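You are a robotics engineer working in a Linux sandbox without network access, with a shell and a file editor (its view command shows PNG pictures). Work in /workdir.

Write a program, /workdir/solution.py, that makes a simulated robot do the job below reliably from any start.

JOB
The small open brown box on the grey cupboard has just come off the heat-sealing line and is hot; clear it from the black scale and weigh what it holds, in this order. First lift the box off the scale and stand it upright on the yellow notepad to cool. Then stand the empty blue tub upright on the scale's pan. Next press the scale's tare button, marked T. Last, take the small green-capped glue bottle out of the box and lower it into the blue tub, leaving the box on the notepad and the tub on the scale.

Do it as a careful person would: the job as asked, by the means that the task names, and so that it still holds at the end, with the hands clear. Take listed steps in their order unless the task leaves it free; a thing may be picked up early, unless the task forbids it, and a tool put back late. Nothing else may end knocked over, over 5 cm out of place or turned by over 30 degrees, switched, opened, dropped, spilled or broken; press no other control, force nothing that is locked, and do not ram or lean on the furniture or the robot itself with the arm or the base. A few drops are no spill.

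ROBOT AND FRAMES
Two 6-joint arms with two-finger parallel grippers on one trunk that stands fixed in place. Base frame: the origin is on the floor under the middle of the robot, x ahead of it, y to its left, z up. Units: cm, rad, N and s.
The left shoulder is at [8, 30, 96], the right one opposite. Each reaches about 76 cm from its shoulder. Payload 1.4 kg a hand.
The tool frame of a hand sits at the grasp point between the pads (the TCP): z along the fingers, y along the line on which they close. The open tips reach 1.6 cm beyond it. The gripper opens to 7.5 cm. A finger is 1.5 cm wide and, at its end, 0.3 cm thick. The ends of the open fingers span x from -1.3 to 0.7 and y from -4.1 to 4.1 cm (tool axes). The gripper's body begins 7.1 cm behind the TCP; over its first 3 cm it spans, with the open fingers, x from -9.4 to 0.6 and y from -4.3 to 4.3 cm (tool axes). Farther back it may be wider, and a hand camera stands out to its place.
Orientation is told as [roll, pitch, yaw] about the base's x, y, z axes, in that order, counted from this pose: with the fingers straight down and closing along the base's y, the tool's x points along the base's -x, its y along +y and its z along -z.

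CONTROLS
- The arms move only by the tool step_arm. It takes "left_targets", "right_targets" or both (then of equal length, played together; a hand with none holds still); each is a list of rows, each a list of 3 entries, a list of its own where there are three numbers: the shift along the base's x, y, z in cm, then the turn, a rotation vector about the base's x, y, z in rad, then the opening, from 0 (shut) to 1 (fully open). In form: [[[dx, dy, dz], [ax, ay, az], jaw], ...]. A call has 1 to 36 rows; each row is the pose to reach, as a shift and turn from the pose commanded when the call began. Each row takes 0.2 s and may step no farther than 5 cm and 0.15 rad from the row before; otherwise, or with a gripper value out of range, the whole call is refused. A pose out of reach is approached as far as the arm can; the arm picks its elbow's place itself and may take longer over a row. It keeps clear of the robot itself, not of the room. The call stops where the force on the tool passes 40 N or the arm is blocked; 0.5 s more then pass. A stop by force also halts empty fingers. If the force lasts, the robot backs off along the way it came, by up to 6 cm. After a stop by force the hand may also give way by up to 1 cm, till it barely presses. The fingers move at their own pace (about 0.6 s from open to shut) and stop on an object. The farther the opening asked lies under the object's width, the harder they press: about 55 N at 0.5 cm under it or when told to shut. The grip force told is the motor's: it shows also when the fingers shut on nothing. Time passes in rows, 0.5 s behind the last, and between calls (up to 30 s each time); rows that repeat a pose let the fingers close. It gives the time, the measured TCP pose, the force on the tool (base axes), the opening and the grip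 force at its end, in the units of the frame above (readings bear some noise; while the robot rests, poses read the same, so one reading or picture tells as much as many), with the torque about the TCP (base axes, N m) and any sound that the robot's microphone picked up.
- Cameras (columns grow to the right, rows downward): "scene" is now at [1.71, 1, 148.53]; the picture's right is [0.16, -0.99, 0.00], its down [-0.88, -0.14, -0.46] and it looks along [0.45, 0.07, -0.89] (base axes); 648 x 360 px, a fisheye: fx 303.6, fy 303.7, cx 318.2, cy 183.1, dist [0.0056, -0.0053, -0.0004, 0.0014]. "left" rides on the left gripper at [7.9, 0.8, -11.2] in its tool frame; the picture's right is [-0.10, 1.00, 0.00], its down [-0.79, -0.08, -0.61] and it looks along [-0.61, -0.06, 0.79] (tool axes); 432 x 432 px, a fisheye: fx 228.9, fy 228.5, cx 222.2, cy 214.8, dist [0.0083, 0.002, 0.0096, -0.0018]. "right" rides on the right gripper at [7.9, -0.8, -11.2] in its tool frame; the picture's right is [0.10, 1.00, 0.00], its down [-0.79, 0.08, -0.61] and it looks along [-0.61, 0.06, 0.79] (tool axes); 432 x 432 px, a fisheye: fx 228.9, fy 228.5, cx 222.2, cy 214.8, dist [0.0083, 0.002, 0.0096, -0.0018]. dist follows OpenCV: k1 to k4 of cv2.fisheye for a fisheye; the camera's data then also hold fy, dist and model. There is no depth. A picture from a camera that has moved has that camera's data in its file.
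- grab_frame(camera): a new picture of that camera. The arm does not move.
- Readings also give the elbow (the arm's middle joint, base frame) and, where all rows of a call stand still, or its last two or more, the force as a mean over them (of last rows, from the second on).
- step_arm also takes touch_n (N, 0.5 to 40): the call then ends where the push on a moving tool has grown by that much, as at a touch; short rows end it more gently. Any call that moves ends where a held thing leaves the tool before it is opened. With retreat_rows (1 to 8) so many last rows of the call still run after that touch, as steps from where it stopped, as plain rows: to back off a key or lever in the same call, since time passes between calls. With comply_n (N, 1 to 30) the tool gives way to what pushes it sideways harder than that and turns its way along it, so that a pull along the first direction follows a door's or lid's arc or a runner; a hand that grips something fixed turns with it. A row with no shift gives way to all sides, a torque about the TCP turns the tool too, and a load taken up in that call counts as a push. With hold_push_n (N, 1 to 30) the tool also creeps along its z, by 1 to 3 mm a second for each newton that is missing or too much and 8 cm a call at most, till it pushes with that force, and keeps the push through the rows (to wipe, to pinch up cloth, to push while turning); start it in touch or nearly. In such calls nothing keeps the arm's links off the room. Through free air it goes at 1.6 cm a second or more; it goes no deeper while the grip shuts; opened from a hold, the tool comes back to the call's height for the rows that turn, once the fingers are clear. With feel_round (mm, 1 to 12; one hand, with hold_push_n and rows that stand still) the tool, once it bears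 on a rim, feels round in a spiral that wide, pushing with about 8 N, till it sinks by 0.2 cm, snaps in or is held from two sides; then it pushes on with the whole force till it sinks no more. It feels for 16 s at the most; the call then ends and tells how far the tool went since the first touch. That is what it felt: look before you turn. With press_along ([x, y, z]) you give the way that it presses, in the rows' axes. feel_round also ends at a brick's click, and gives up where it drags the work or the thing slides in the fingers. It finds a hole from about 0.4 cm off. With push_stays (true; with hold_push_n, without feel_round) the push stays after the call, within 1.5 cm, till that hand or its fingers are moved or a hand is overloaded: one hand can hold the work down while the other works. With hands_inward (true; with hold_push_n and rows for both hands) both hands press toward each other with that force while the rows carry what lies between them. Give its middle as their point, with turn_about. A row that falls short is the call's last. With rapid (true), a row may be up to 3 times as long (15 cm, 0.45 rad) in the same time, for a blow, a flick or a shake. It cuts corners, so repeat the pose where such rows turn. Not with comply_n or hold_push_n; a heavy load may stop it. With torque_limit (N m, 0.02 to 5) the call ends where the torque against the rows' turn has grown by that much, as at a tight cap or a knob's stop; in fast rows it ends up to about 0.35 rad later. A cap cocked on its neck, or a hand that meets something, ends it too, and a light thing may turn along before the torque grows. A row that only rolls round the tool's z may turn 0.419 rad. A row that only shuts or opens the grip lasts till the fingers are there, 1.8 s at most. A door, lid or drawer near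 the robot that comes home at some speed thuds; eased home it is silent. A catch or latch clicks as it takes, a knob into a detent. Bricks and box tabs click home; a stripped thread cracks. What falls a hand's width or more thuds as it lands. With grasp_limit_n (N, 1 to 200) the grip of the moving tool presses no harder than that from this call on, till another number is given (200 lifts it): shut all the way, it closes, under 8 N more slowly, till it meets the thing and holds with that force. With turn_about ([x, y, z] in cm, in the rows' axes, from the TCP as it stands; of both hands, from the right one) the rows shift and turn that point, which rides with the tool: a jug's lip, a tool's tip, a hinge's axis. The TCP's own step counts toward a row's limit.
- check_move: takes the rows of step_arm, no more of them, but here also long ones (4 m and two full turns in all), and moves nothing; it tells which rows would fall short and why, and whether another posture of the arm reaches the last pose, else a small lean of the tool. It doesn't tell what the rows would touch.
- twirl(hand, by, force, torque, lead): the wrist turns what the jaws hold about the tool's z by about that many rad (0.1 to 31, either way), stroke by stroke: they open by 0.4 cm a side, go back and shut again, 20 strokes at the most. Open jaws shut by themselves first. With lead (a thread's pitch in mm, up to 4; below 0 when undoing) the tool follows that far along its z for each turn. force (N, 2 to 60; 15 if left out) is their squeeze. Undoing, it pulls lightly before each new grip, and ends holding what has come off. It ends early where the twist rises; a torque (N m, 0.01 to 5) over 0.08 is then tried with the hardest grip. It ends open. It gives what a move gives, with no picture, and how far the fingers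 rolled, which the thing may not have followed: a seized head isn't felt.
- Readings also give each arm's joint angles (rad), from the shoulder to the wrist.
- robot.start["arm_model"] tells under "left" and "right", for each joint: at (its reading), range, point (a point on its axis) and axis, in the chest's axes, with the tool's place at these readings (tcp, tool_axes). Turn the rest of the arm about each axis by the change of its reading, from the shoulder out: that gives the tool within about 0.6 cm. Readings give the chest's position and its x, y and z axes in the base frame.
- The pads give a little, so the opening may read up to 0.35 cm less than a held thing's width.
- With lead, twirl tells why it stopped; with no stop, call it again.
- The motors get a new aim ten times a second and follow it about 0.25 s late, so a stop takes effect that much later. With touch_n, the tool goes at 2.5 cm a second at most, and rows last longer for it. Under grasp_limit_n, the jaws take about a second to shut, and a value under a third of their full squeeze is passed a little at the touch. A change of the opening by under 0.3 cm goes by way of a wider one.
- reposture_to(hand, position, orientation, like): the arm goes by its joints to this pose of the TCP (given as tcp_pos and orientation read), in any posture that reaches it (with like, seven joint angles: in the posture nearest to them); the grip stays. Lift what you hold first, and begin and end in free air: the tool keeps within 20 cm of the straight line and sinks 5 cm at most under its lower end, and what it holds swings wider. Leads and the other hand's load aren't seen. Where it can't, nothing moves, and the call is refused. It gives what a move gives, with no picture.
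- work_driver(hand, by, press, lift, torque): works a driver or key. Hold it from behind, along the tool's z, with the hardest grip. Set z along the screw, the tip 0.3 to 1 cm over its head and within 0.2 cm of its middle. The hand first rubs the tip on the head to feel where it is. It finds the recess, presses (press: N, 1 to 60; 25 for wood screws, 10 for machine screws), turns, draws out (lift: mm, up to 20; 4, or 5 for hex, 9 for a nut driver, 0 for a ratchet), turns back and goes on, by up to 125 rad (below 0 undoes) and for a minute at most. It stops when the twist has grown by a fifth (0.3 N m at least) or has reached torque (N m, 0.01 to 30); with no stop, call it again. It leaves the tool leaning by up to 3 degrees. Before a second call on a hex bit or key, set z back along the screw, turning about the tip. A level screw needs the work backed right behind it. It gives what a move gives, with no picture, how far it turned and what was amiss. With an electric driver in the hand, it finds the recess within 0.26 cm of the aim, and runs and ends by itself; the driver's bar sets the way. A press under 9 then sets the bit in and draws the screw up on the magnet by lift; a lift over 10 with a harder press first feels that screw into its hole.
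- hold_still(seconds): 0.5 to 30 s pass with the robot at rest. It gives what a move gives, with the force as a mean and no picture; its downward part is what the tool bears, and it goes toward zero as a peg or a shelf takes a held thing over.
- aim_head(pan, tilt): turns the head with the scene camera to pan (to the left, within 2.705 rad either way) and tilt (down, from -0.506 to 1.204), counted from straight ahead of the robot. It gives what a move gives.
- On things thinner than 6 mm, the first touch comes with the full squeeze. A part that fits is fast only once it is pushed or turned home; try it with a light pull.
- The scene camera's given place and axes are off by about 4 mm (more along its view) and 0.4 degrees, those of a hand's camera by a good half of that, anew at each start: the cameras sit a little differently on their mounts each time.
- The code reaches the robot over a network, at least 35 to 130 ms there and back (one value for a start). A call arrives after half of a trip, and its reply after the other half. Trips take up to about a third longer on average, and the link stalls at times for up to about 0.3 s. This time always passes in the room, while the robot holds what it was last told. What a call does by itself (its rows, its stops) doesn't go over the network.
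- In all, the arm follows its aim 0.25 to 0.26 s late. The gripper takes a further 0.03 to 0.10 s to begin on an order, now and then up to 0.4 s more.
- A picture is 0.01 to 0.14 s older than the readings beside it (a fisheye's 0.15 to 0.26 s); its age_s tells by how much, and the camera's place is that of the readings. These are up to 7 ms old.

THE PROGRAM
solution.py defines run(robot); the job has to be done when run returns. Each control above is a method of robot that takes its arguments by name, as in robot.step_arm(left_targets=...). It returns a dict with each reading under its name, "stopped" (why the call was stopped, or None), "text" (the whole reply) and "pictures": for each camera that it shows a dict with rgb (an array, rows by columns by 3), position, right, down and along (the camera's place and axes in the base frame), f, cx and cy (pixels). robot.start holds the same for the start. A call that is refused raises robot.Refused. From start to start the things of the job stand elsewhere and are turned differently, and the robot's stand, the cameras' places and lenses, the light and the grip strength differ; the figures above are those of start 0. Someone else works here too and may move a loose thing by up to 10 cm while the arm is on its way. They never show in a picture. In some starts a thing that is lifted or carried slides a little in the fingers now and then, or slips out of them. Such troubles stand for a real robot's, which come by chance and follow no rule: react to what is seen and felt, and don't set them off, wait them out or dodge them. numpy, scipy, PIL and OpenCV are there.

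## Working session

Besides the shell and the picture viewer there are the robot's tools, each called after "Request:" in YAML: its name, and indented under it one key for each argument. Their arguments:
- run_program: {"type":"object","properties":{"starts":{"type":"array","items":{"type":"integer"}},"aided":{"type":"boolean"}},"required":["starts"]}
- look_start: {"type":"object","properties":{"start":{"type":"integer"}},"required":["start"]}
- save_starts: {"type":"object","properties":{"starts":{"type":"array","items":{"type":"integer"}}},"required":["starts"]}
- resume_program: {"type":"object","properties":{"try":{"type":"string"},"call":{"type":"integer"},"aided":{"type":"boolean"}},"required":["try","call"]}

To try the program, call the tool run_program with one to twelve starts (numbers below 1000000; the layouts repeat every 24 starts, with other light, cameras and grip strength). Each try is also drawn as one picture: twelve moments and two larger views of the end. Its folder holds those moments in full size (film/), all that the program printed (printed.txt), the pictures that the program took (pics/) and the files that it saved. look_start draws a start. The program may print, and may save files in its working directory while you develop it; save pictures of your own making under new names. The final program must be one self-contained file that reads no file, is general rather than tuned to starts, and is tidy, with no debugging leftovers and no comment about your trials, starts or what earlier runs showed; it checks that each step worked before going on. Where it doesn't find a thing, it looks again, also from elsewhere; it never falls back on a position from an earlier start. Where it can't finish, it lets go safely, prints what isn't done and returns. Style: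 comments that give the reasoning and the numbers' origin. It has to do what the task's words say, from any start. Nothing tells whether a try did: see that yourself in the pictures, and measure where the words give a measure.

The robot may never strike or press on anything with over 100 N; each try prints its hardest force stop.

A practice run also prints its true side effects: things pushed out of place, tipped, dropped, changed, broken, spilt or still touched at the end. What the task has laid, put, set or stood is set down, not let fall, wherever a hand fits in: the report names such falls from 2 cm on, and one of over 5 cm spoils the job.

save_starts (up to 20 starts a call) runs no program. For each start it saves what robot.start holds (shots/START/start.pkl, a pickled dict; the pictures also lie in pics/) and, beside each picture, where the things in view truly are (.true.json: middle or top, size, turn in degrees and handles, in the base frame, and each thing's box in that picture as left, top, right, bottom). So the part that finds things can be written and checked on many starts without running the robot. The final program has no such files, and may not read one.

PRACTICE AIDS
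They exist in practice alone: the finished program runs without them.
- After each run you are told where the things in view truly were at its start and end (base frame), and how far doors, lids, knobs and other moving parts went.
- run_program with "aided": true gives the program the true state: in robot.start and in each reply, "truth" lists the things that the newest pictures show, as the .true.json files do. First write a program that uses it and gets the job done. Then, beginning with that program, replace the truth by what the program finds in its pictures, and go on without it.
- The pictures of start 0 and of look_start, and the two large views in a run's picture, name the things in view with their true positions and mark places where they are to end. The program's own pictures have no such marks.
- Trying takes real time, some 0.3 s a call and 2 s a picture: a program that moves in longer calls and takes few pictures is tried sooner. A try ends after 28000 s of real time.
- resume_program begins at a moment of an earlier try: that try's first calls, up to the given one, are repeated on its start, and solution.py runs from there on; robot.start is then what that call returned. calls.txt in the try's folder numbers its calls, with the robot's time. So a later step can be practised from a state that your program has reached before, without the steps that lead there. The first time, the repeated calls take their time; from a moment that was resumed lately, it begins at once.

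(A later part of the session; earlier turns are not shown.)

```bash
cd /workdir && cat src/d_arm.py src/f_eyes.py
```

```text
# ------------------------------------------------------------------ the arms
# Lengths from robot.start["arm_model"]: the arm swings about x = 6, y = +-30, and its shoulder lies
# 2 cm farther out at z = 96. The wrist's three axes: pitch, 7.4 cm on a sideways bend, and roll.

UPPER_ARM, FOREARM, FOREARM_SET = 26.4, 25.22, 0.24
WRIST_DROP, WRIST_IN_TOOL = 7.4, np.array([-4.4, 0.0, -16.63])
SPAN_PLANNED, SPAN_MOST = 51.0, 51.35       # shoulder to wrist; the straight arm has 51.6
FULL_GAP = 7.5
STRAIGHT_DOWN = np.diag([-1.0, 1.0, -1.0])
ZEROS_OFF = rad([0.7, 2.5, 3, 3, 1.6, 2])   # how far the joints' zeros may be off
LOOK_OFF = np.array([0.5] * 3 + [0.009] * 3)    # and a hand's pose as a picture shows it
Posture = namedtuple("Posture", "span joint fold flex bend roll")

# A finger is a wedge with a straight lower edge (tool x = 0.7), here with its inner face at y = 0.
FINGER = np.vstack([block([0.7, -0.7], [0, 0.3], [1.5]), block([0.7, -7.0], [0, 2.4], [-5.4]),
                    block([0.7, -9.4], [0, 2.4], [-7.1])])
FINGERTIP = np.array([0.5, 0, 1.55])       # lowest point of the shut fingers when they lean
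FINGER_POINTS = along_edges(FINGER, [(0, 2)] + [(k, k + 4) for k in range(8)], 0.4)
PALM = block([0.7, -9.4], [-5, 5], [-7.1, -10])
MOTOR = block([-1.2, -7.6], [-3.2, 3.2], [-10, -20])
CAMERA = block([5.8, 8.8], [-2, 2], [-10, -13])
BODY_POINTS = np.vstack([along_edges(part, [(a, a ^ bit) for a in range(8) for bit in (1, 2, 4) if a & bit], 1.5)
                         for part in (PALM, MOTOR, CAMERA)] + [np.linspace([-2, 0, -11.5], [6, 0, -11.5], 8)])
HAND_SOLIDS = [Solid(PALM), Solid(MOTOR), Solid(block([-2, 9], [-1.5, 1.5], [-10, -13]))]
FINGER_SOLIDS = {side: Solid(FINGER * [1, side, 1]) for side in (1, -1)}


def hand_points(gap):
    finger = FINGER_POINTS + [0, gap / 2, 0]
    return np.vstack([finger, finger * [1, -1, 1], BODY_POINTS])


def leaning(pitch, yaw):
    """Tool axes with level jaws, the fingers raised by pitch from straight down toward yaw."""
    pitch, yaw = np.broadcast_arrays(pitch, yaw)
    return turn(yaw[..., None] * UP) @ turn(pitch[..., None] * [0, -1.0, 0]) @ STRAIGHT_DOWN


def between(a, b, share):
    return nudged(a, share * change_between(a, b))


def dense(path, step=1.0):
    """The poses on the straight ways through path, at most step cm or step / 15 rad apart."""
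    out = [path[0]]
    for a, b in zip(path, path[1:]):
        change = change_between(a, b)
        count = int(max(norm(change[:3]), 15 * norm(change[3:])) / step) + 1
        out += [between(a, b, (k + 1) / count) for k in range(count)]
    return np.array(out)


class Arm:
    """One arm. Poses are true ones: the motors' reading times the error that the cameras found.

    Most of that error acts as if the joints' zeros were off. Learned as such, it is also known
    for postures that no picture has shown yet.
    """

    def __init__(self, name):
        self.name, self.side = name, 1 if name == "left" else -1
        self.axle = np.array([6.0, 30.0 * self.side, 96.0])
        self.read, self.aimed, self.elbow = np.eye(4), np.eye(4), np.zeros(3)
        self.gap, self.jaw, self.sag = FULL_GAP, FULL_GAP, np.zeros(3)
        self.error, self.rest, self.mount = np.eye(4), np.eye(4), np.eye(4)
        self.zeros, self.evidence = np.zeros(6), np.c_[np.diag(1 / ZEROS_OFF), np.zeros(6)]

    def note(self, reply):
        axes = Rotation.from_euler("xyz", reply[self.name + "_orientation"]).as_matrix()
        self.read = pose(reply[self.name + "_tcp_pos"], axes @ STRAIGHT_DOWN)
        self.gap = reply[self.name + "_finger_gap"]
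        self.elbow = np.array(reply[self.name + "_elbow"])
        self.error = self.error_at(self.at())

    def at(self):
        return self.read @ self.error

    def known(self):
        return len(self.evidence) > 6

    def twists(self, tool):
        """How the tool shifts and turns with each of the six joints."""
        posture, read = self.posture(tool), tool @ inv(self.error)
        out = unit((posture.joint - self.axle) * [1, 1, 0])
        across, shoulder = np.cross(UP, out), self.axle + 2 * out
        elbow = shoulder + UPPER_ARM * turn(-across * posture.fold / 2) @ unit(posture.joint - shoulder)
        wrist, along = put(read, WRIST_IN_TOOL[None])[0], read[:3, 2]
        axes = np.array([UP, across, across, across, unit(np.cross(across, along)), along])
        points = np.array([self.axle, shoulder, elbow, posture.joint, wrist, wrist])
        return np.c_[np.cross(axes, read[:3, 3] - points), axes].T

    def error_at(self, tool):
        return inv(tool) @ nudged(tool, self.twists(tool) @ self.zeros) @ self.rest

    def reading_for(self, tool):
        return tool @ inv(self.error_at(tool))

    def turn_toward(self, tool):
        """The turn of the aim that gives the tool these axes, although its load makes it sag."""
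        return change_between(self.aimed, self.reading_for(tool))[3:] - tool[:3, :3] @ self.sag

    def correct(self, true, sure):
        """Takes over where a picture shows the tool; a sure picture also tells about the zeros."""
        if sure:
            rows = np.c_[self.twists(true), change_between(self.read, true)] / LOOK_OFF[:, None]
            self.evidence = np.vstack([self.evidence, rows])
            self.zeros = np.linalg.lstsq(self.evidence[:, :6], self.evidence[:, 6], rcond=None)[0]
        self.error, self.rest = inv(self.read) @ true, np.eye(4)
        self.rest = inv(self.error_at(true)) @ self.error

    def lag(self):
        """How far the tool is from its aim, as a shift and a turn."""
        return change_between(self.aimed, self.read)

    def posture(self, tools):
        """For tool poses: the span, the first wrist joint's place, and the last four joints' angles."""
        tools = tools @ inv(self.error)
        x, z = tools[..., :3, 0], tools[..., :3, 2]
        wrist = tools[..., :3, 3] + tools[..., :3, :3] @ WRIST_IN_TOOL
        level = (wrist - self.axle) * [1, 1, 0]
        out = unit(level)
        pitch = np.arctan2((z * out).sum(-1), -z[..., 2])
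        bend = np.arcsin(np.clip(np.cross(out, z)[..., 2], -1, 1))
        sin, cos = np.sin(pitch)[..., None], np.cos(pitch)[..., None]
        unrolled = -cos * out - sin * UP
        roll = np.arctan2((np.cross(unrolled, x) * z).sum(-1), (unrolled * x).sum(-1))
        joint = wrist - WRIST_DROP * (sin * out - cos * UP)
        far, high = norm(level, axis=-1) - 2 - WRIST_DROP * sin[..., 0], joint[..., 2] - 96
        span = np.hypot(far, high)
        fold = 2 * np.arccos(np.minimum(span / (UPPER_ARM + FOREARM), 1))     # the links are about equal
        forearm = np.arctan2(high, far) - fold / 2
        return Posture(span, joint, fold, np.pi / 2 - pitch + forearm - FOREARM_SET, bend, roll)

    def strain(self, tools, longest=SPAN_PLANNED):
        """A price for tool poses: it grows as the arm straightens, and is endless out of reach."""
        span, _, _, flex, bend, roll = self.posture(tools)
        # The wrist's joints end at 1.54, 1.54 and 2.06 rad.
        fine = (span < longest) & (span > 14) & (np.abs(flex) < 1.45) & (np.abs(bend) < 1.25) & (np.abs(roll) < 1.95)
        price = 0.15 * np.maximum(span - 47, 0) ** 2 + 12 * np.maximum(span - 50.4, 0) + 0.4 * bend ** 2
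        return np.where(fine, price, np.inf)

    def screens(self, hand):
        """The parts of this arm that can hide things, with the hand at the given body."""
        joint = self.posture(self.at()).joint
        wrist = put(self.at(), WRIST_IN_TOOL[None])[0]
        stout, still = block(*[[-3.8, 3.8]] * 3), Body(np.eye(4))
        links = [([8, 30 * self.side, 96], self.elbow), (self.elbow, joint), (joint, wrist)]
        return ([(Solid(stout + a, stout + b), still, 1.5) for a, b in links]
                + [(solid, hand, 1.5) for solid in HAND_SOLIDS]
                + [(solid, Body(pose([0, side * self.gap / 2, 0]), parent=hand), 0.5)
                   for side, solid in FINGER_SOLIDS.items()])


# ------------------------------------------------------------------ finding the things

THINGS = ("scale", "pad", "box", "tub", "bottle")
HAND_UNKNOWN = np.array([1.5] * 3 + [0.08] * 3)     # the motors' readings are off by up to 2 cm and 5 degrees
HAND_KNOWN = np.array([0.5] * 3 + [0.015] * 3)      # and that error changes by so much with the posture
IN_HAND = [0.2] * 3 + [0.02, 0.035, 0.02]  # a pinched thing swings most easily about the line of the jaws


def levels_under(world, points):
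    """Height of the cupboard, notepad or scale under each point."""
    z = np.full(points.shape[:-1], TABLE)
    for name, size in (("pad", PAD_SIZE), ("scale", SCALE_SIZE)):
        if name in world:
            z[outside(put(inv(world[name]), points), size[:2]) < 0] = TABLE + size[2]
    return z


def at_rest(world, name, at):
    """A body for a thing that nobody holds: it stands flat on what is under its middle.

    Only where a higher edge props up one side of a container does the picture have to tell its lean.
    """
    if name in ("pad", "scale"):
        return Body(standing(*at[:2, 3], TABLE, yaw_of(at)), [1, 1, 0, 0, 0, 0.1])
    level = levels_under(world, at[None, :3, 3])[0]
    if name == "bottle":
        # A round thing has no yaw; its frame is laid along its container, away from the robot.
        holder, yaw = holder_of(world, at), 0.0
        if holder:
            along, across, _ = put(inv(world[holder]) @ at, CAP_MIDDLE)[0]
            if holder == "box" and abs(across) > 1.3:       # only a tipped one has its cap so near a wall
                tipped = world["box"] @ standing(along, 0, 0, np.sign(across) * np.pi / 2) @ TIPPED
                return Body(tipped, [0.5, 0.5, 0.05, 0, 0, 0])
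            level = world[holder][2, 3] + CONTAINERS[holder].floor
            yaw = (yaw_of(world[holder]) + np.pi / 2) % np.pi - np.pi / 2
        return Body(standing(*at[:2, 3], level, yaw), [0.5, 0.5, 0.05, 0, 0, 0])
    step = levels_under(world, put(at, 0.9 * FEET[name])).max() - level
    lean = 0.003 + 0.06 * step
    return Body(standing(*at[:2, 3], level + step / 2, yaw_of(at)), [1, 1, 0.05, lean, lean, 0.1])


def probes_of(name):
    """Points just inside a thing's outline, which must all show its colour."""
    if name in ("pad", "scale"):
        length, width, height = PAD_SIZE if name == "pad" else SCALE_SIZE
        return block(np.linspace(-1, 1, 7) * (length / 2 - 1), np.linspace(-1, 1, 5) * (width / 2 - 1), [height])
    if name == "bottle":
        return np.vstack([disc(CAP_WIDTH - 1, BOTTLE_HEIGHT - down)[::3] for down in (0.1, 0.8)])
    c = CONTAINERS[name]
    return np.vstack([block(np.linspace(-1, 1, 5) * (size[0] / 2 - 0.8), [0.6 - size[1] / 2, size[1] / 2 - 0.6], [z])
                      for size, z in ((c.foot, 0.8), (c.foot, c.height / 2), (c.rim, c.height - 0.5))])


def likely_places(views, world, name, arm_screens):
    """The places all over the cupboard's top that suit a thing's colour best."""
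    step = 1.0 if name == "bottle" else 2.0
    spots = block(np.arange(44, 94, step), np.arange(-48, 66, step), [0])
    yaws = np.zeros(1) if name == "bottle" else rad(np.arange(-90, 90, 15))
    z = levels_under({} if name in ("pad", "scale") else world, spots)
    places = standing(spots[:, :1], spots[:, 1:2], z[:, None], yaws).reshape(-1, 4, 4)
    points, scores = put(places, probes_of(name)), 0
    for view in views:
        # What lies behind an arm or a container speaks neither for nor against a place.
        evidence = np.maximum(view.masks["box"], view.masks["tub"]) * (name != "bottle") - 1
        evidence[view.masks[PARTS[name][0]] > 0] = 1
        for solid, body, _ in arm_screens:
            corners = view.pixels(put(body.world(), solid.corners))
            if view.body.parent is None or body.parent is view.body.parent:
                cv2.fillConvexPoly(evidence, cv2.convexHull(corners.astype(np.int32)), 0)
        pixels = view.pixels(points)
        scores = scores + (view.sample(evidence, pixels) * view.shows(pixels)).mean(1)
    found = []
    while len(found) < 5 and scores.max() > 0.1:
        best = places[np.argmax(scores)]
        found.append(best)
        scores[(norm(places[:, :2, 3] - best[:2, 3], axis=1) < 2.1)
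               & (np.abs(np.sin(yaw_of(places) - yaw_of(best))) < 0.3)] = 0
    return found


class Scene:
    """The pictures of one moment, and the poses of hands and things that explain them."""

    def __init__(self, arms, world, pictures, grey, held):
        self.hands = {arm.name: Body(arm.at(), (HAND_KNOWN if arm.known() else HAND_UNKNOWN) * (arm.name in pictures))
                      for arm in arms}
        self.arm_screens = [screen for arm in arms for screen in arm.screens(self.hands[arm.name])]
        self.views = []
        for camera, p in pictures.items():
            at = camera_pose(p)
            arm = next((arm for arm in arms if arm.name == camera), None)
            self.views.append(View(p, Body(arm.mount @ inv(arm.read) @ at, parent=self.hands[camera]) if arm else Body(at)))
            self.views[-1].split_colours(grey.get(camera, grey.get("scene")))
            grey[camera] = self.views[-1].grey
        self.bodies = {name: at_rest(world, name, at) for name, at in world.items()}
        if len(pictures) > 1:
            # Where a hand's picture disagrees, it is mostly the hand that is off, not the things.
            for body in self.bodies.values():
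                body.spread *= [0.15, 0.15, 1, 1, 1, 0.15]
        self.carried = []
        if held:
            self.carried = [held.name]
            self.bodies[held.name] = Body(np.eye(4), IN_HAND, self.hands[held.arm.name], inv(held.grip))
            if holder_of(world, world["bottle"]) == held.name:
                self.carried.append("bottle")
                inside = inv(world[held.name]) @ world["bottle"]
                self.bodies["bottle"] = Body(inside, [0.5, 0.5, 0, 0, 0, 0], self.bodies[held.name])

    def world(self):
        return {name: body.world() for name, body in self.bodies.items()}

    def screens(self):
        """Containers hide with their walls only, so that the cap shows through the opening."""
        return self.arm_screens + [(solid, body, 0) for name, body in self.bodies.items() for solid in SCREENS[name]]

    def adjust(self, names, reaches=(12, 9, 6, 4, 3, 3), hands=True):
        """Fits these things; tells for each in how many points it should show, and the share that does."""
        if not names:
            return {}
        wanted = [(name, k, part) for name in names for k in range(len(self.views)) for part in PARTS[name]]
        sights = [(self.views[k], part, self.bodies[name]) for name, k, part in wanted]
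        free = [self.bodies[name] for name in names] + list(self.hands.values()) * hands
        for body in free:
            body.at = body.prior
        counts = {name: np.zeros((len(self.views), 2)) for name in names}
        for (name, k, _), (count, share) in zip(wanted, fit(sights, free, self.screens(), reaches)):
            counts[name][k] += count, count * share
        return {name: np.c_[c[:, 0], c[:, 1] / np.maximum(c[:, 0], 1)] for name, c in counts.items()}

    def search(self, name, share, places=None, fewest=8):
        """Looks for a thing all over the top. A place counts if more than this share of its outline shows."""
        world, kept, most = self.world(), self.bodies.get(name), 0
        views = self.views[:1] if name == "scale" else self.views
        if places is None:
            places = ([kept.prior] if kept else []) + likely_places(views, world, name, self.arm_screens)
        for place in places:
            for reaches in ((12, 9, 6, 4), (9, 6, 4), (6, 4, 3)):
                self.bodies[name] = at_rest(world, name, place)
                score = self.adjust([name], reaches, hands=False)[name][:len(views)]
                place = self.bodies[name].at
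            if score[:, 0].sum() >= fewest and surplus(score, share) > most:
                kept, most = self.bodies[name], surplus(score, share)
        self.bodies.pop(name, None)
        if kept:
            self.bodies[name] = kept
        return most > 0

    def search_tipped(self):
        """Tipped toward the camera, the bottle shows a mere sliver of its cap over the box's wall."""
        places = spread_over(np.eye(4), [-2, -1, 0, 1, 2], [0], 0, rad([90, -90])) @ TIPPED
        return "box" in self.bodies and self.search("bottle", 0.3, self.bodies["box"].at @ places, 5)

    def restart(self, body, starts, names, least):
        """Fits a body from each of these starts, and goes on from the best if its surplus is over least."""
        best = body.prior
        for body.prior in starts:
            self.adjust(names, (25, 20, 16, 12, 9, 6, 4, 3), hands=body in self.hands.values())
            body.prior = body.at
            scores = self.adjust(names, (4, 3), hands=body in self.hands.values())
            total = sum(surplus(score, 0.6) for score in scores.values())
            if total > least:
                best, least = body.at, total
        body.prior = best

    def explain(self):
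        """Fits everything and searches what is not where it was. Returns the things seen and missed."""
        for name in THINGS:
            if name not in self.bodies:
                self.search(name, 0.65)
        if "bottle" not in self.bodies and "box" in self.bodies:        # the task says that it is in there
            self.bodies["bottle"] = at_rest(self.world(), "bottle", self.bodies["box"].at)
        for hand in self.hands.values():
            if hand.spread[0] > HAND_KNOWN[0]:
                leans = itertools.product((0, 0.06, -0.06), repeat=2)
                self.restart(hand, [hand.prior @ pose(axes=turn([0, *lean])) for lean in leans], list(self.bodies), 0)
        scores = self.adjust(list(self.bodies))
        for name in self.carried[:1]:
            # It may have sunk in the fingers or swung about the pinch. Only a much better fit counts,
            # since a sliver of outline suits almost any pose.
            if surplus(scores[name], 0.7) < 0:
                body, slides = self.bodies[name], itertools.product((0, 0.15, -0.15, 0.3, -0.3, 0.5, -0.5), (0, 0.7))
                starts = [pose(-sunk * body.tail[:3, 2], turn([0, swing, 0])) for swing, sunk in slides]
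                self.restart(body, starts, [name], max(surplus(scores[name], 0.6), 0) + 15)
                scores = self.adjust(list(self.bodies))
        # From low down the glossy scale mirrors the window, so only the head's view can speak against it.
        against = {name: scores[name][:1 if name == "scale" else 2] for name in THINGS
                   if name in scores and name not in self.carried}
        doubted, missed = [name for name in against if surplus(against[name], 0.7) < -3], set()
        if doubted:
            self.adjust([name for name in scores if name not in doubted])
            for name in doubted:
                before = self.bodies[name].at = self.bodies[name].prior
                if self.search(name, 0.82 if len(self.views) > 1 else 0.7):
                    self.take_along(name, before)
                elif amiss(against[name]) and not (name == "bottle" and self.search_tipped()):
                    missed.add(name)
            scores.update(self.adjust([name for name in scores if name not in missed]))
        self.scores = scores
        return {name for name in scores if seen(scores[name])} - missed, missed

    def take_along(self, name, before):
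        """A container that was moved has most likely taken its content along."""
        world, now = self.world(), self.bodies[name].at
        if "bottle" in world and "bottle" not in self.carried and holder_of({name: before}, world["bottle"]):
            self.bodies["bottle"] = at_rest(world, "bottle", now @ inv(before) @ world["bottle"])


def surplus(score, share):
    """How many more points of an outline lie on an edge than this share of those in view.

    score holds, for each view, the outline's points in view and the share that lie on an edge.
    """
    return score[:, 0] @ (score[:, 1] - share)


def seen(score):
    plain = (score[:, 0] >= 16) & (score[:, 1] > 0.85)
    return plain.any() or (score[:, 0].sum() >= 8 and surplus(score, 0.6) > 0)


def amiss(score):
    return score[:, 0].sum() >= 12 and surplus(score, 0.33) < 0 and not seen(score)


def camera_pose(picture):
    return pose(picture["position"], np.array([picture["right"], picture["down"], picture["along"]]).T)


def mount_of(arm, picture):
    """A hand's camera sits about 2 mm off its given place; the fingertips in its picture tell how."""
    view = View(picture, Body(inv(arm.read) @ camera_pose(picture), [0.25] * 3 + [0.004] * 3))
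    light, view.masks, sights = cv2.GaussianBlur(view.rgb.mean(2), (0, 0), 0.7), {}, []
    for name, side in TIPS.items():
        column, row = view.pixels(np.array([0, side * arm.gap / 2, 1.0])).astype(int)
        around = light[row - 15:row + 15, column - 15:column + 15]
        view.masks[name] = (light < np.percentile(around, [8, 70]).mean()).astype(np.float32)
        sights.append((view, name, Body(pose([0, side * arm.gap / 2, 0]))))
    scores = fit(sights, [view.body], [], (9, 6, 4, 3, 3))
    return view.body.at @ inv(view.body.prior) if min(share for _, share in scores) > 0.7 else None


def lettering_width(view, scale):
    """How wide the text on the scale's display is, or None if the display is not in plain view."""
    y, x = np.meshgrid(np.arange(-4.3, 4.3, 0.05), np.arange(-2.2, 2.2, 0.05))
    pixels = view.pixels(put(scale, DISPLAY + np.stack([x, y, 0 * x], -1)))
    patch = view.sample(view.rgb[..., 1], pixels).astype(np.uint8)
    lit = cv2.threshold(patch, 0, 1, cv2.THRESH_OTSU)[1]
    blobs = cv2.findContours(lit, cv2.RETR_EXTERNAL, cv2.CHAIN_APPROX_SIMPLE)[0]
    panel = cv2.convexHull(max(blobs, key=cv2.contourArea)) if blobs else np.zeros((1, 1, 2), np.int32)
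    if not 0.85 < cv2.contourArea(panel) * 0.05 ** 2 / np.prod(DISPLAY_SIZE) < 1.2:
        return None
    inner = cv2.erode(cv2.fillConvexPoly(0 * lit, panel, 1), np.ones((9, 9)))
    ink = y[0, (inner > lit).sum(0) > 3]
    return np.ptp(ink) if len(ink) else None
```

```bash
cd /workdir && cat src/e_plan.py
```

```text
# ------------------------------------------------------------------ planning
# A world is a dict of the things' poses. A grip is the tool's pose in the thing's frame.

ROOM = 0.4                  # least planned distance of the hand from anything; looks are good to 0.2
WAY_ROOM = 3.3              # and what hand and load should keep from things on a level stretch
RELAY_PRICE = 6.0           # setting a thing down on the way, against the prices of strain
OUT_OF_REACH = 40.0         # price of a place for the box from which the bottle can't be taken
Way = namedtuple("Way", "price poses")
Grips = namedtuple("Grips", "poses gaps prices")
Move = namedtuple("Move", "price arm grip gap goal")


def clearance(world, points, skip=()):
    """Least distance of each set of points from the cupboard's top and the things."""
    least = points[..., 2].min(-1) - TABLE
    for name, at in world.items():
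        if name not in skip:
            least = np.minimum(least, gap_to(name, put(inv(at), points)).min(-1))
    return least


def margin_on(support, support_at, name, at):
    """How far a thing's foot stays inside the notepad or the scale's pan."""
    feet = put(inv(support_at) @ at, FEET[name])
    if support == "scale":
        return -outside(feet - [PAN_MIDDLE, 0, 0], PAN_SIZE).max(-1)
    return -outside(feet, PAD_SIZE[:2]).max(-1)


def holder_of(world, at):
    """The container that the bottle's foot is in at this pose, if any."""
    for name in CONTAINERS.keys() & world.keys():
        c, local = CONTAINERS[name], (inv(world[name]) @ at)[:3, 3]
        if outside(local, c.rim) < 0 and -2.5 < local[2] < c.height:
            return name
    return None


def wall_grips(name):
    """Pinches of a container's wall from above, the fingers leaning along the wall.

    Box and tub are wider than the jaws. The flatter the fingers lie, the farther the arm reaches,
    but the less deep the inner one gets behind the wall that it has to pass over.
    """
    c, found = CONTAINERS[name], []
    points = np.vstack([hand_points(c.pinch), hand_points(c.wall + 2 * ROOM + 0.1)])
    for axis in (0, 1):
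        # A jolt throws the bottle across the pinched wall: over the box's length it would fall flat.
        lengthwise = name == "box" and axis == 0
        slant = np.arctan((c.rim[axis] - c.foot[axis]) / 2 / c.height)
        for out in (np.eye(3)[axis], -np.eye(3)[axis]):
            up = UP * np.cos(slant) + out * np.sin(slant)
            rim = out * (c.rim[axis] - c.wall) / 2 + UP * c.height
            for ahead in (np.cross(out, UP), np.cross(UP, out)):
                for pitch in rad(np.arange(40, 81, 4)):
                    z = ahead * np.sin(pitch) - up * np.cos(pitch)
                    x = -ahead * np.cos(pitch) - up * np.sin(pitch)
                    for along in np.arange(0.5, 2.2 - c.rim[1 - axis] / 2, -1.0):
                        depths = np.arange(2.0, -0.3, -0.2)
                        grips = pose(rim + ahead * along - up * depths[:, None], np.array([x, np.cross(z, x), z]).T)
                        free = gap_to(name, put(grips, points)).min(-1) > ROOM
                        if free.any():
                            k = np.argmax(free)
                            lever = np.hypot(along, c.rim[axis] / 2)
                            shallow = 0.9 * (2.0 - depths[k]) ** 2 + 8 * max(0.6 - depths[k], 0)
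                            found.append((grips[k], c.pinch, shallow + 0.15 * lever + 8 * lengthwise))
    return Grips(*map(np.array, zip(*found)))


def cap_grips(world):
    """Grips of the standing bottle's cap, each with the bite and opening that leave most room."""
    # Along the box's length the fingers can lie flattest, and there each degree counts for reach.
    leans = [*itertools.product(range(44, 73, 4), range(0, 360, 10)), *itertools.product(range(57, 72, 2), (-5, 0, 5))]
    axes = leaning(*(rad(leans) + [lean_of(world["bottle"]), 0]).T)
    axes = axes[(axes[:, :, 2] @ world["bottle"][:3, :3].T)[:, 0] > -0.05]
    best = Grips(np.zeros((len(axes), 4, 4)), np.zeros(len(axes)), np.full(len(axes), np.inf))
    for bite in (1.9, 1.6, 1.3, 1.05, 0.85):
        # The fingers' lower edge crosses the cap's axis that far down; the tips pass it by half as much.
        grips = pose(UP * (BOTTLE_HEIGHT - bite) - axes @ [0.7, 0, 1.45 - bite / 2], axes)
        for gap in (5.0, 4.2, 3.8, 3.4):
            span = np.linspace([0.7, -gap / 2, 1.0], [0.7, gap / 2, 1.0], 16)      # no wall may get between the jaws
            room = clearance(world, put(world["bottle"] @ grips, np.vstack([hand_points(gap), span])), ("bottle",))
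            room = np.minimum(room, (gap - CAP_WIDTH) / 2)
            prices = np.where(room > 0.15, 4 * np.maximum(0.9 - room, 0) ** 2 + 3 * (1.9 - bite) ** 2, np.inf)
            better = prices < best.prices - 0.01
            best.poses[better], best.gaps[better], best.prices[better] = grips[better], gap, prices[better]
    return only(best, np.isfinite(best.prices))


def only(grips, which):
    return Grips(*(part[which] for part in grips))


WALL_GRIPS = {name: wall_grips(name) for name in CONTAINERS}


def free_grips(world, name):
    """The grips of a thing for which its surroundings leave room."""
    if name == "bottle":
        return cap_grips(world)
    grips = WALL_GRIPS[name]
    room = clearance(world, put(world[name] @ grips.poses, hand_points(CONTAINERS[name].pinch)), (name,))
    return only(grips._replace(prices=grips.prices + 2 * np.maximum(0.9 - room, 0)), room > ROOM)


def is_tipped(at):
    return at[..., 2, 2] < np.cos(rad(20))


def way_out(arm, at, grips, holder=None, share=1.0):
    """Tool poses with the thing lifted that share of the way free of where it stands.

    holder is (name, pose) of the container that it stands in. Rising costs reach, so the bottle is
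    also drawn back as far as the walls allow and, if that is not enough, tilted toward the arm.
    A tipped one starts its way turned upright, so high that the flatter fingers clear the rim.
    """
    if holder is None:
        return shifted(at @ grips, 2.0 * share * UP)
    c, frame = CONTAINERS[holder[0]], holder[1]
    inside = inv(frame) @ at
    righted = standing(inside[..., 0, 3], 0, np.maximum(inside[..., 2, 3], 4.5), yaw_of(inside))
    inside = np.where(is_tipped(inside)[..., None, None], righted, inside)
    foot, tools = inside[..., :3, 3], inside @ grips
    back = -unit(tools[..., :3, 2] * [1, 1, 0])
    room = c.foot / 2 - c.wall - BOTTLE_WIDTH / 2 - 1.2 - foot[..., :2] * np.sign(back[..., :2])
    way = np.clip((room / np.maximum(np.abs(back[..., :2]), 1e-6)).min(-1), 0, 3.2)
    shift = back * way[..., None] + UP * (c.height + 1.4 - foot[..., 2:])
    # Each degree of tipping shortens the span by about 0.45 cm.
    tip = rad(np.clip((arm.posture(frame @ shifted(tools, shift)).span - 48.5) / 0.45, 0, 26))
    pivot = (foot + share * shift) * [1, 1, 0] + UP * c.height
    axes = turn(np.cross(UP, back) * share * tip[..., None])
    return frame @ pose(pivot, axes) @ shifted(tools, share * shift - pivot)


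def visit_prices(arm, places, grips, holder=None):
    """[place, grip]: the strain of standing a thing there, or of taking it from there."""
    at = places[:, None]
    if holder:
        holder = (holder[0], np.broadcast_to(holder[1], places.shape)[:, None])
    return np.maximum(arm.strain(at @ grips), arm.strain(way_out(arm, at, grips, holder)))


def spread_over(at, xs, ys, z, yaws):
    x, y, yaw = [a.ravel() for a in np.meshgrid(xs, ys, yaws)]
    return standing(*at[:3, 3], yaw_of(at)) @ standing(x, y, z, yaw)


TURNS = rad(np.arange(0, 360, 10))
HALF_TURN = standing(0, 0, 0, np.pi)


def in_tub(tub):
    """Places for the bottle along the tub's middle line, and their prices."""
    places = spread_over(tub, [0, -1.4, 1.4, -2.7, 2.7], [0], TUB.floor, TURNS)
    return places, 0.12 * norm(places[:, :2, 3] - tub[:2, 3], axis=1) ** 2


def on_pan(scale, yaws):
    return spread_over(scale, [PAN_MIDDLE], [0], SCALE_SIZE[2], yaws)


def on_pad(pad, least):
    """Places for the box on the notepad, with their margins to its edge."""
    places = spread_over(pad, np.arange(-12, 12.1, 1.2), np.arange(-7.2, 7.3, 1.2), PAD_SIZE[2], TURNS)
    margins = margin_on("pad", pad, "box", places)
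    return places[margins > least], margins[margins > least]


def bottle_prices(arms, world, boxes, tubs, slack=0.0):
    """[box, tub]: what the bottle's move would cost with box and tub standing so, the box slack cm farther off."""
    inside = inv(world["box"]) @ world["bottle"]
    if not is_tipped(inside):
        # The grips face along the box's +x, so each box is looked at from its nearer end.
        inside, boxes = pose([0, 0, BOX.floor]), np.where(boxes[:, :1, :1] < 0, boxes @ HALF_TURN, boxes)
    box = standing(0, 0, TABLE, -yaw_of(inside))
    grips = cap_grips({"box": box, "bottle": box @ inside})
    if holder_of(world, world["bottle"]) != "box" or not len(grips.poses):
        return np.zeros((len(boxes), len(tubs)))
    best, take, give = np.inf, np.inf, np.inf
    for arm in arms:
        far = shifted(boxes, -slack * homeward(arm, boxes))
        taking = grips.prices + visit_prices(arm, far @ inside, grips.poses, ("box", far))
        giving = np.array([(visit_prices(arm, places, grips.poses, ("tub", tub)) + prices[:, None]).min(0)
                           for tub in tubs for places, prices in [in_tub(tub)]])
        best = np.minimum(best, (taking[:, None] + giving[None]).min(2))
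        take, give = np.minimum(take, taking.min(1)), np.minimum(give, giving.min(1))
    return np.minimum(best, take[:, None] + np.minimum(give, 5.0) + RELAY_PRICE)


def goals_for(arms, world, name):
    """Where a thing may end, with prices that take the later steps into account."""
    if name == "bottle":
        return in_tub(world["tub"])
    if name == "tub":
        places = on_pan(world["scale"], TURNS)
        return places, (np.minimum(bottle_prices(arms, world, world["box"][None], places)[0], 20)
                        + np.maximum(1.3 - margin_on("scale", world["scale"], name, places), 0))
    places, margins = on_pad(world["pad"], 0.6)
    later = bottle_prices(arms, world, places, on_pan(world["scale"], TURNS[:18:3]), 0.7).min(1)
    return places, (np.minimum(later, OUT_OF_REACH) + 0.25 * np.maximum(4.0 - margins, 0) ** 2
                    + 0.1 * norm(places[:, :2, 3] - world["pad"][:2, 3], axis=1))


def bare_spots(world, name, yaws, room):
    """Places on the cupboard between scale and notepad, well back from its front edge."""
    scale, pad = world["scale"][:3, 3], world["pad"][:3, 3]
    xs, ys = scale[0] + np.arange(-8, 12, 2.0), np.arange(min(pad[1], scale[1]) - 6, max(pad[1], scale[1]) + 16, 2.0)
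    places = spread_over(standing(0, 0, TABLE), xs, ys, 0, yaws)
    feet = put(places, FEET[name]) + 0.3 * UP
    free = np.all([gap_to(other, put(inv(at), feet * [1, 1, 0] + UP * at[2, 3])).min(-1) > room
                   for other, at in world.items() if other not in (name, "bottle")], axis=0)
    return places[free & (feet[..., 0].min(1) > scale[0] - SCALE_SIZE[0] / 2)]


def relays_for(arms, world, name, goals):
    """Places where a thing can wait for a new grip, priced by the move that is left from there."""
    if name == "bottle":
        on_paper = spread_over(world["pad"], np.arange(-12, 12.1, 2.0), np.arange(-8, 8.1, 2.0), PAD_SIZE[2], [0])
        places = np.vstack([bare_spots(world, name, [0], 2.5), pose(on_paper[:, :3, 3])])
        others = {other: world[other] for other in CONTAINERS}
        room = clearance(others, put(shifted(places, 6 * UP), FEET[name]))
        # Should it topple, it had better not do so near the cupboard's front edge.
        front = np.maximum(world["scale"][0, 3] - 3 - places[:, 0, 3], 0)
        keep = (room > 4) & (front < 7)
        places, extra = places[keep], (0.25 * np.maximum(7 - room, 0) + 0.15 * front)[keep]
        grips, holder = cap_grips({"bottle": standing(0, 0, TABLE)}), ("tub", world["tub"])
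    else:
        places = bare_spots(world, name, TURNS, 1.5)
        extra = np.full(len(places), 2.0)
        if name == "box":
            # A hot box waits where it is anyway, or on the paper, rather than on the bare top.
            turned = spread_over(world["scale"], PAN_MIDDLE + np.array([-1.0, 0]), [-1.5, 0, 1.5], SCALE_SIZE[2], TURNS)
            turned = turned[margin_on("scale", world["scale"], name, turned) > -1.0]
            on_paper, margins = on_pad(world["pad"], -2.0)
            places = np.vstack([places, turned, on_paper])
            extra = np.r_[extra + 2, np.zeros(len(turned)), 0.3 * np.maximum(1.5 - margins, 0) ** 2]
        grips, holder = only(WALL_GRIPS[name], WALL_GRIPS[name].prices < 2.0), None
    onward = np.full(len(places), np.inf)
    worth = np.argsort(goals[1])[:600]
    for arm in arms:
        rest = grips.prices + (visit_prices(arm, goals[0][worth], grips.poses, holder) + goals[1][worth, None]).min(0)
        usable = np.isfinite(rest)
        if usable.any() and len(places):
            onward = np.minimum(onward, (visit_prices(arm, places, grips.poses[usable]) + rest[usable]).min(1))
    prices = onward + extra + RELAY_PRICE
    places, prices = places[np.isfinite(prices)], prices[np.isfinite(prices)]
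    yaws = TURNS if name == "bottle" else [0]
    return (places[:, None] @ standing(0, 0, 0, yaws)).reshape(-1, 4, 4), np.repeat(prices, len(yaws))


def holder_at(world, name, at):
    holder = holder_of(world, at) if name == "bottle" else None
    return holder and (holder, world[holder])


def support_of(world, name, at):
    """The thing that something would stand in or on, or None for the bare cupboard."""
    under = [other for other, size in (("pad", PAD_SIZE), ("scale", SCALE_SIZE))
             if outside((inv(world[other]) @ at)[:3, 3], size[:2]) < 0]
    return (holder_at(world, name, at) or under or [None])[0]


def homeward(arm, at):
    return unit((arm.axle - at[..., :3, 3]) * [1, 1, 0])


def free_way(arm, world, start, end, gap, load=np.zeros((0, 3)), skip=()):
    """The best arch in reach from start to end, or None.

    A moving arm sags by up to 2 cm, so level stretches that leave less than WAY_ROOM are dear,
    while rising and sinking beside a thing is not. Drawing in toward the shoulder buys height.
    """
    points = np.vstack([hand_points(gap)[::3], load[::2]])
    least = min(0.6, *(clearance(world, put(np.array([start, end]), points), skip) - 0.15))

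    def length(a, b):
        return 0.03 * norm((a - b)[:3, 3])

    def stretch(at):
        return 1.5 * max(arm.posture(at).span - 49.5, 0) ** 2

    def price(a, b):
        path = dense([a, b], 1.5)
        if not np.isfinite(arm.strain(path[1:], SPAN_MOST)).all():
            return np.inf
        spots = put(path, points)
        room, level = clearance(world, spots, skip), norm(np.diff(spots[..., :2], axis=0), axis=-1).max(1)
        tight = np.maximum(WAY_ROOM - (room[1:] + room[:-1]) / 2, 0)
        return 0.1 * tight ** 2 @ level + length(a, b) if room.min() > least else np.inf

    steps = sorted({(rise, draw) for rise in (0, 1.5, 3, 5, 8, 12) for draw in (0, 0.4 * rise, 0.4 * rise + 6)})
    ups, downs = ([shifted(at, rise * UP + draw * homeward(arm, at)) for rise, draw in steps] for at in (start, end))
    legs = np.add.outer([0] + [price(start, up) + stretch(up) for up in ups[1:]],
                        [0] + [price(down, end) + stretch(down) for down in downs[1:]])
    bounds, best = legs + [[length(up, down) for down in downs] for up in ups], Way(np.inf, None)
    for i, k in zip(*np.unravel_index(np.argsort(bounds, axis=None), bounds.shape)):
        if bounds[i, k] >= best.price:
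            break
        way = Way(legs[i, k] + price(ups[i], downs[k]), [ups[i]] * bool(i) + [downs[k]] * bool(k) + [end])
        best = way if way.price < best.price else best
    return best if best.poses else None


def riders(world, name):
    """A thing and what it holds."""
    return (name, "bottle") if "bottle" in world and holder_of(world, world["bottle"]) == name else (name,)


def carrying_way(arm, world, name, start, grip, goal):
    """From the tool pose start to just over the goal, with the thing in hand."""
    skip = riders(world, name)
    if clearance(world, put(goal @ grip, hand_points(4.0)), skip) < 0.2:
        return None
    end = way_out(arm, goal, grip, holder_at(world, name, goal))
    return free_way(arm, world, start, end, 3.0, put(inv(grip), SKINS[name]), skip)


def plan_move(arms, world, name, takers, grip=None):
    """The cheapest move of a thing toward its goal by one of the takers; grip is given once it is held."""
    goals, held = goals_for(arms, world, name), grip is not None
    start, source = world[name], holder_at(world, name, world[name])
    grips = Grips(grip[None], np.zeros(1), np.zeros(1)) if held else free_grips(world, name)
    best = Move(np.inf, None, None, None, None)

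    def try_places(places, prices, holder=None):
        nonlocal best
        for arm in takers:
            taking = grips.prices + (0 if held else visit_prices(arm, start[None], grips.poses, source)[0])
            usable = only(grips._replace(prices=taking), np.isfinite(taking))
            if not len(usable.poses) or not len(places):
                continue
            totals, found = usable.prices + prices[:, None] + visit_prices(arm, places, usable.poses, holder), 0
            for k in np.argsort(totals.min(1))[:16]:
                g = np.argmin(totals[k])
                if totals[k, g] >= best.price or found == 3:
                    break
                lifted = start @ grip if held else way_out(arm, start, usable.poses[g], source)
                way = carrying_way(arm, world, name, lifted, usable.poses[g], places[k])
                found += bool(way)
                if way and totals[k, g] + way.price < best.price:
                    best = Move(totals[k, g] + way.price, arm, usable.poses[g], usable.gaps[g], places[k])

    try_places(*goals, ("tub", world["tub"]) if name == "bottle" else None)
    if best.price > goals[1].min() + RELAY_PRICE:
        try_places(*relays_for(arms, world, name, goals))
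    return best if best.arm else None


def plan_press(arms, world):
    """The arm, and its tool's pose in the scale's frame, for a steep fingertip on the T key."""
    pitch, yaw = [a.ravel() for a in np.meshgrid(rad(np.arange(20, 61, 5)), rad(np.arange(-60, 61, 10)))]
    axes = leaning(pitch, yaw)
    grips = pose(BUTTON - axes @ FINGERTIP, axes)
    tools = world["scale"] @ grips
    room = clearance(world, put(tools, hand_points(0.0)), ("scale",))
    prices = np.array([arm.strain(shifted(tools, 3 * UP)) for arm in arms])
    prices += (pitch - rad(30)) ** 2 + 0.3 * yaw ** 2 + np.maximum(3 - room, 0) ** 2
    side, k = np.unravel_index(np.argmin(prices), prices.shape)
    return arms[side], grips[k]
```

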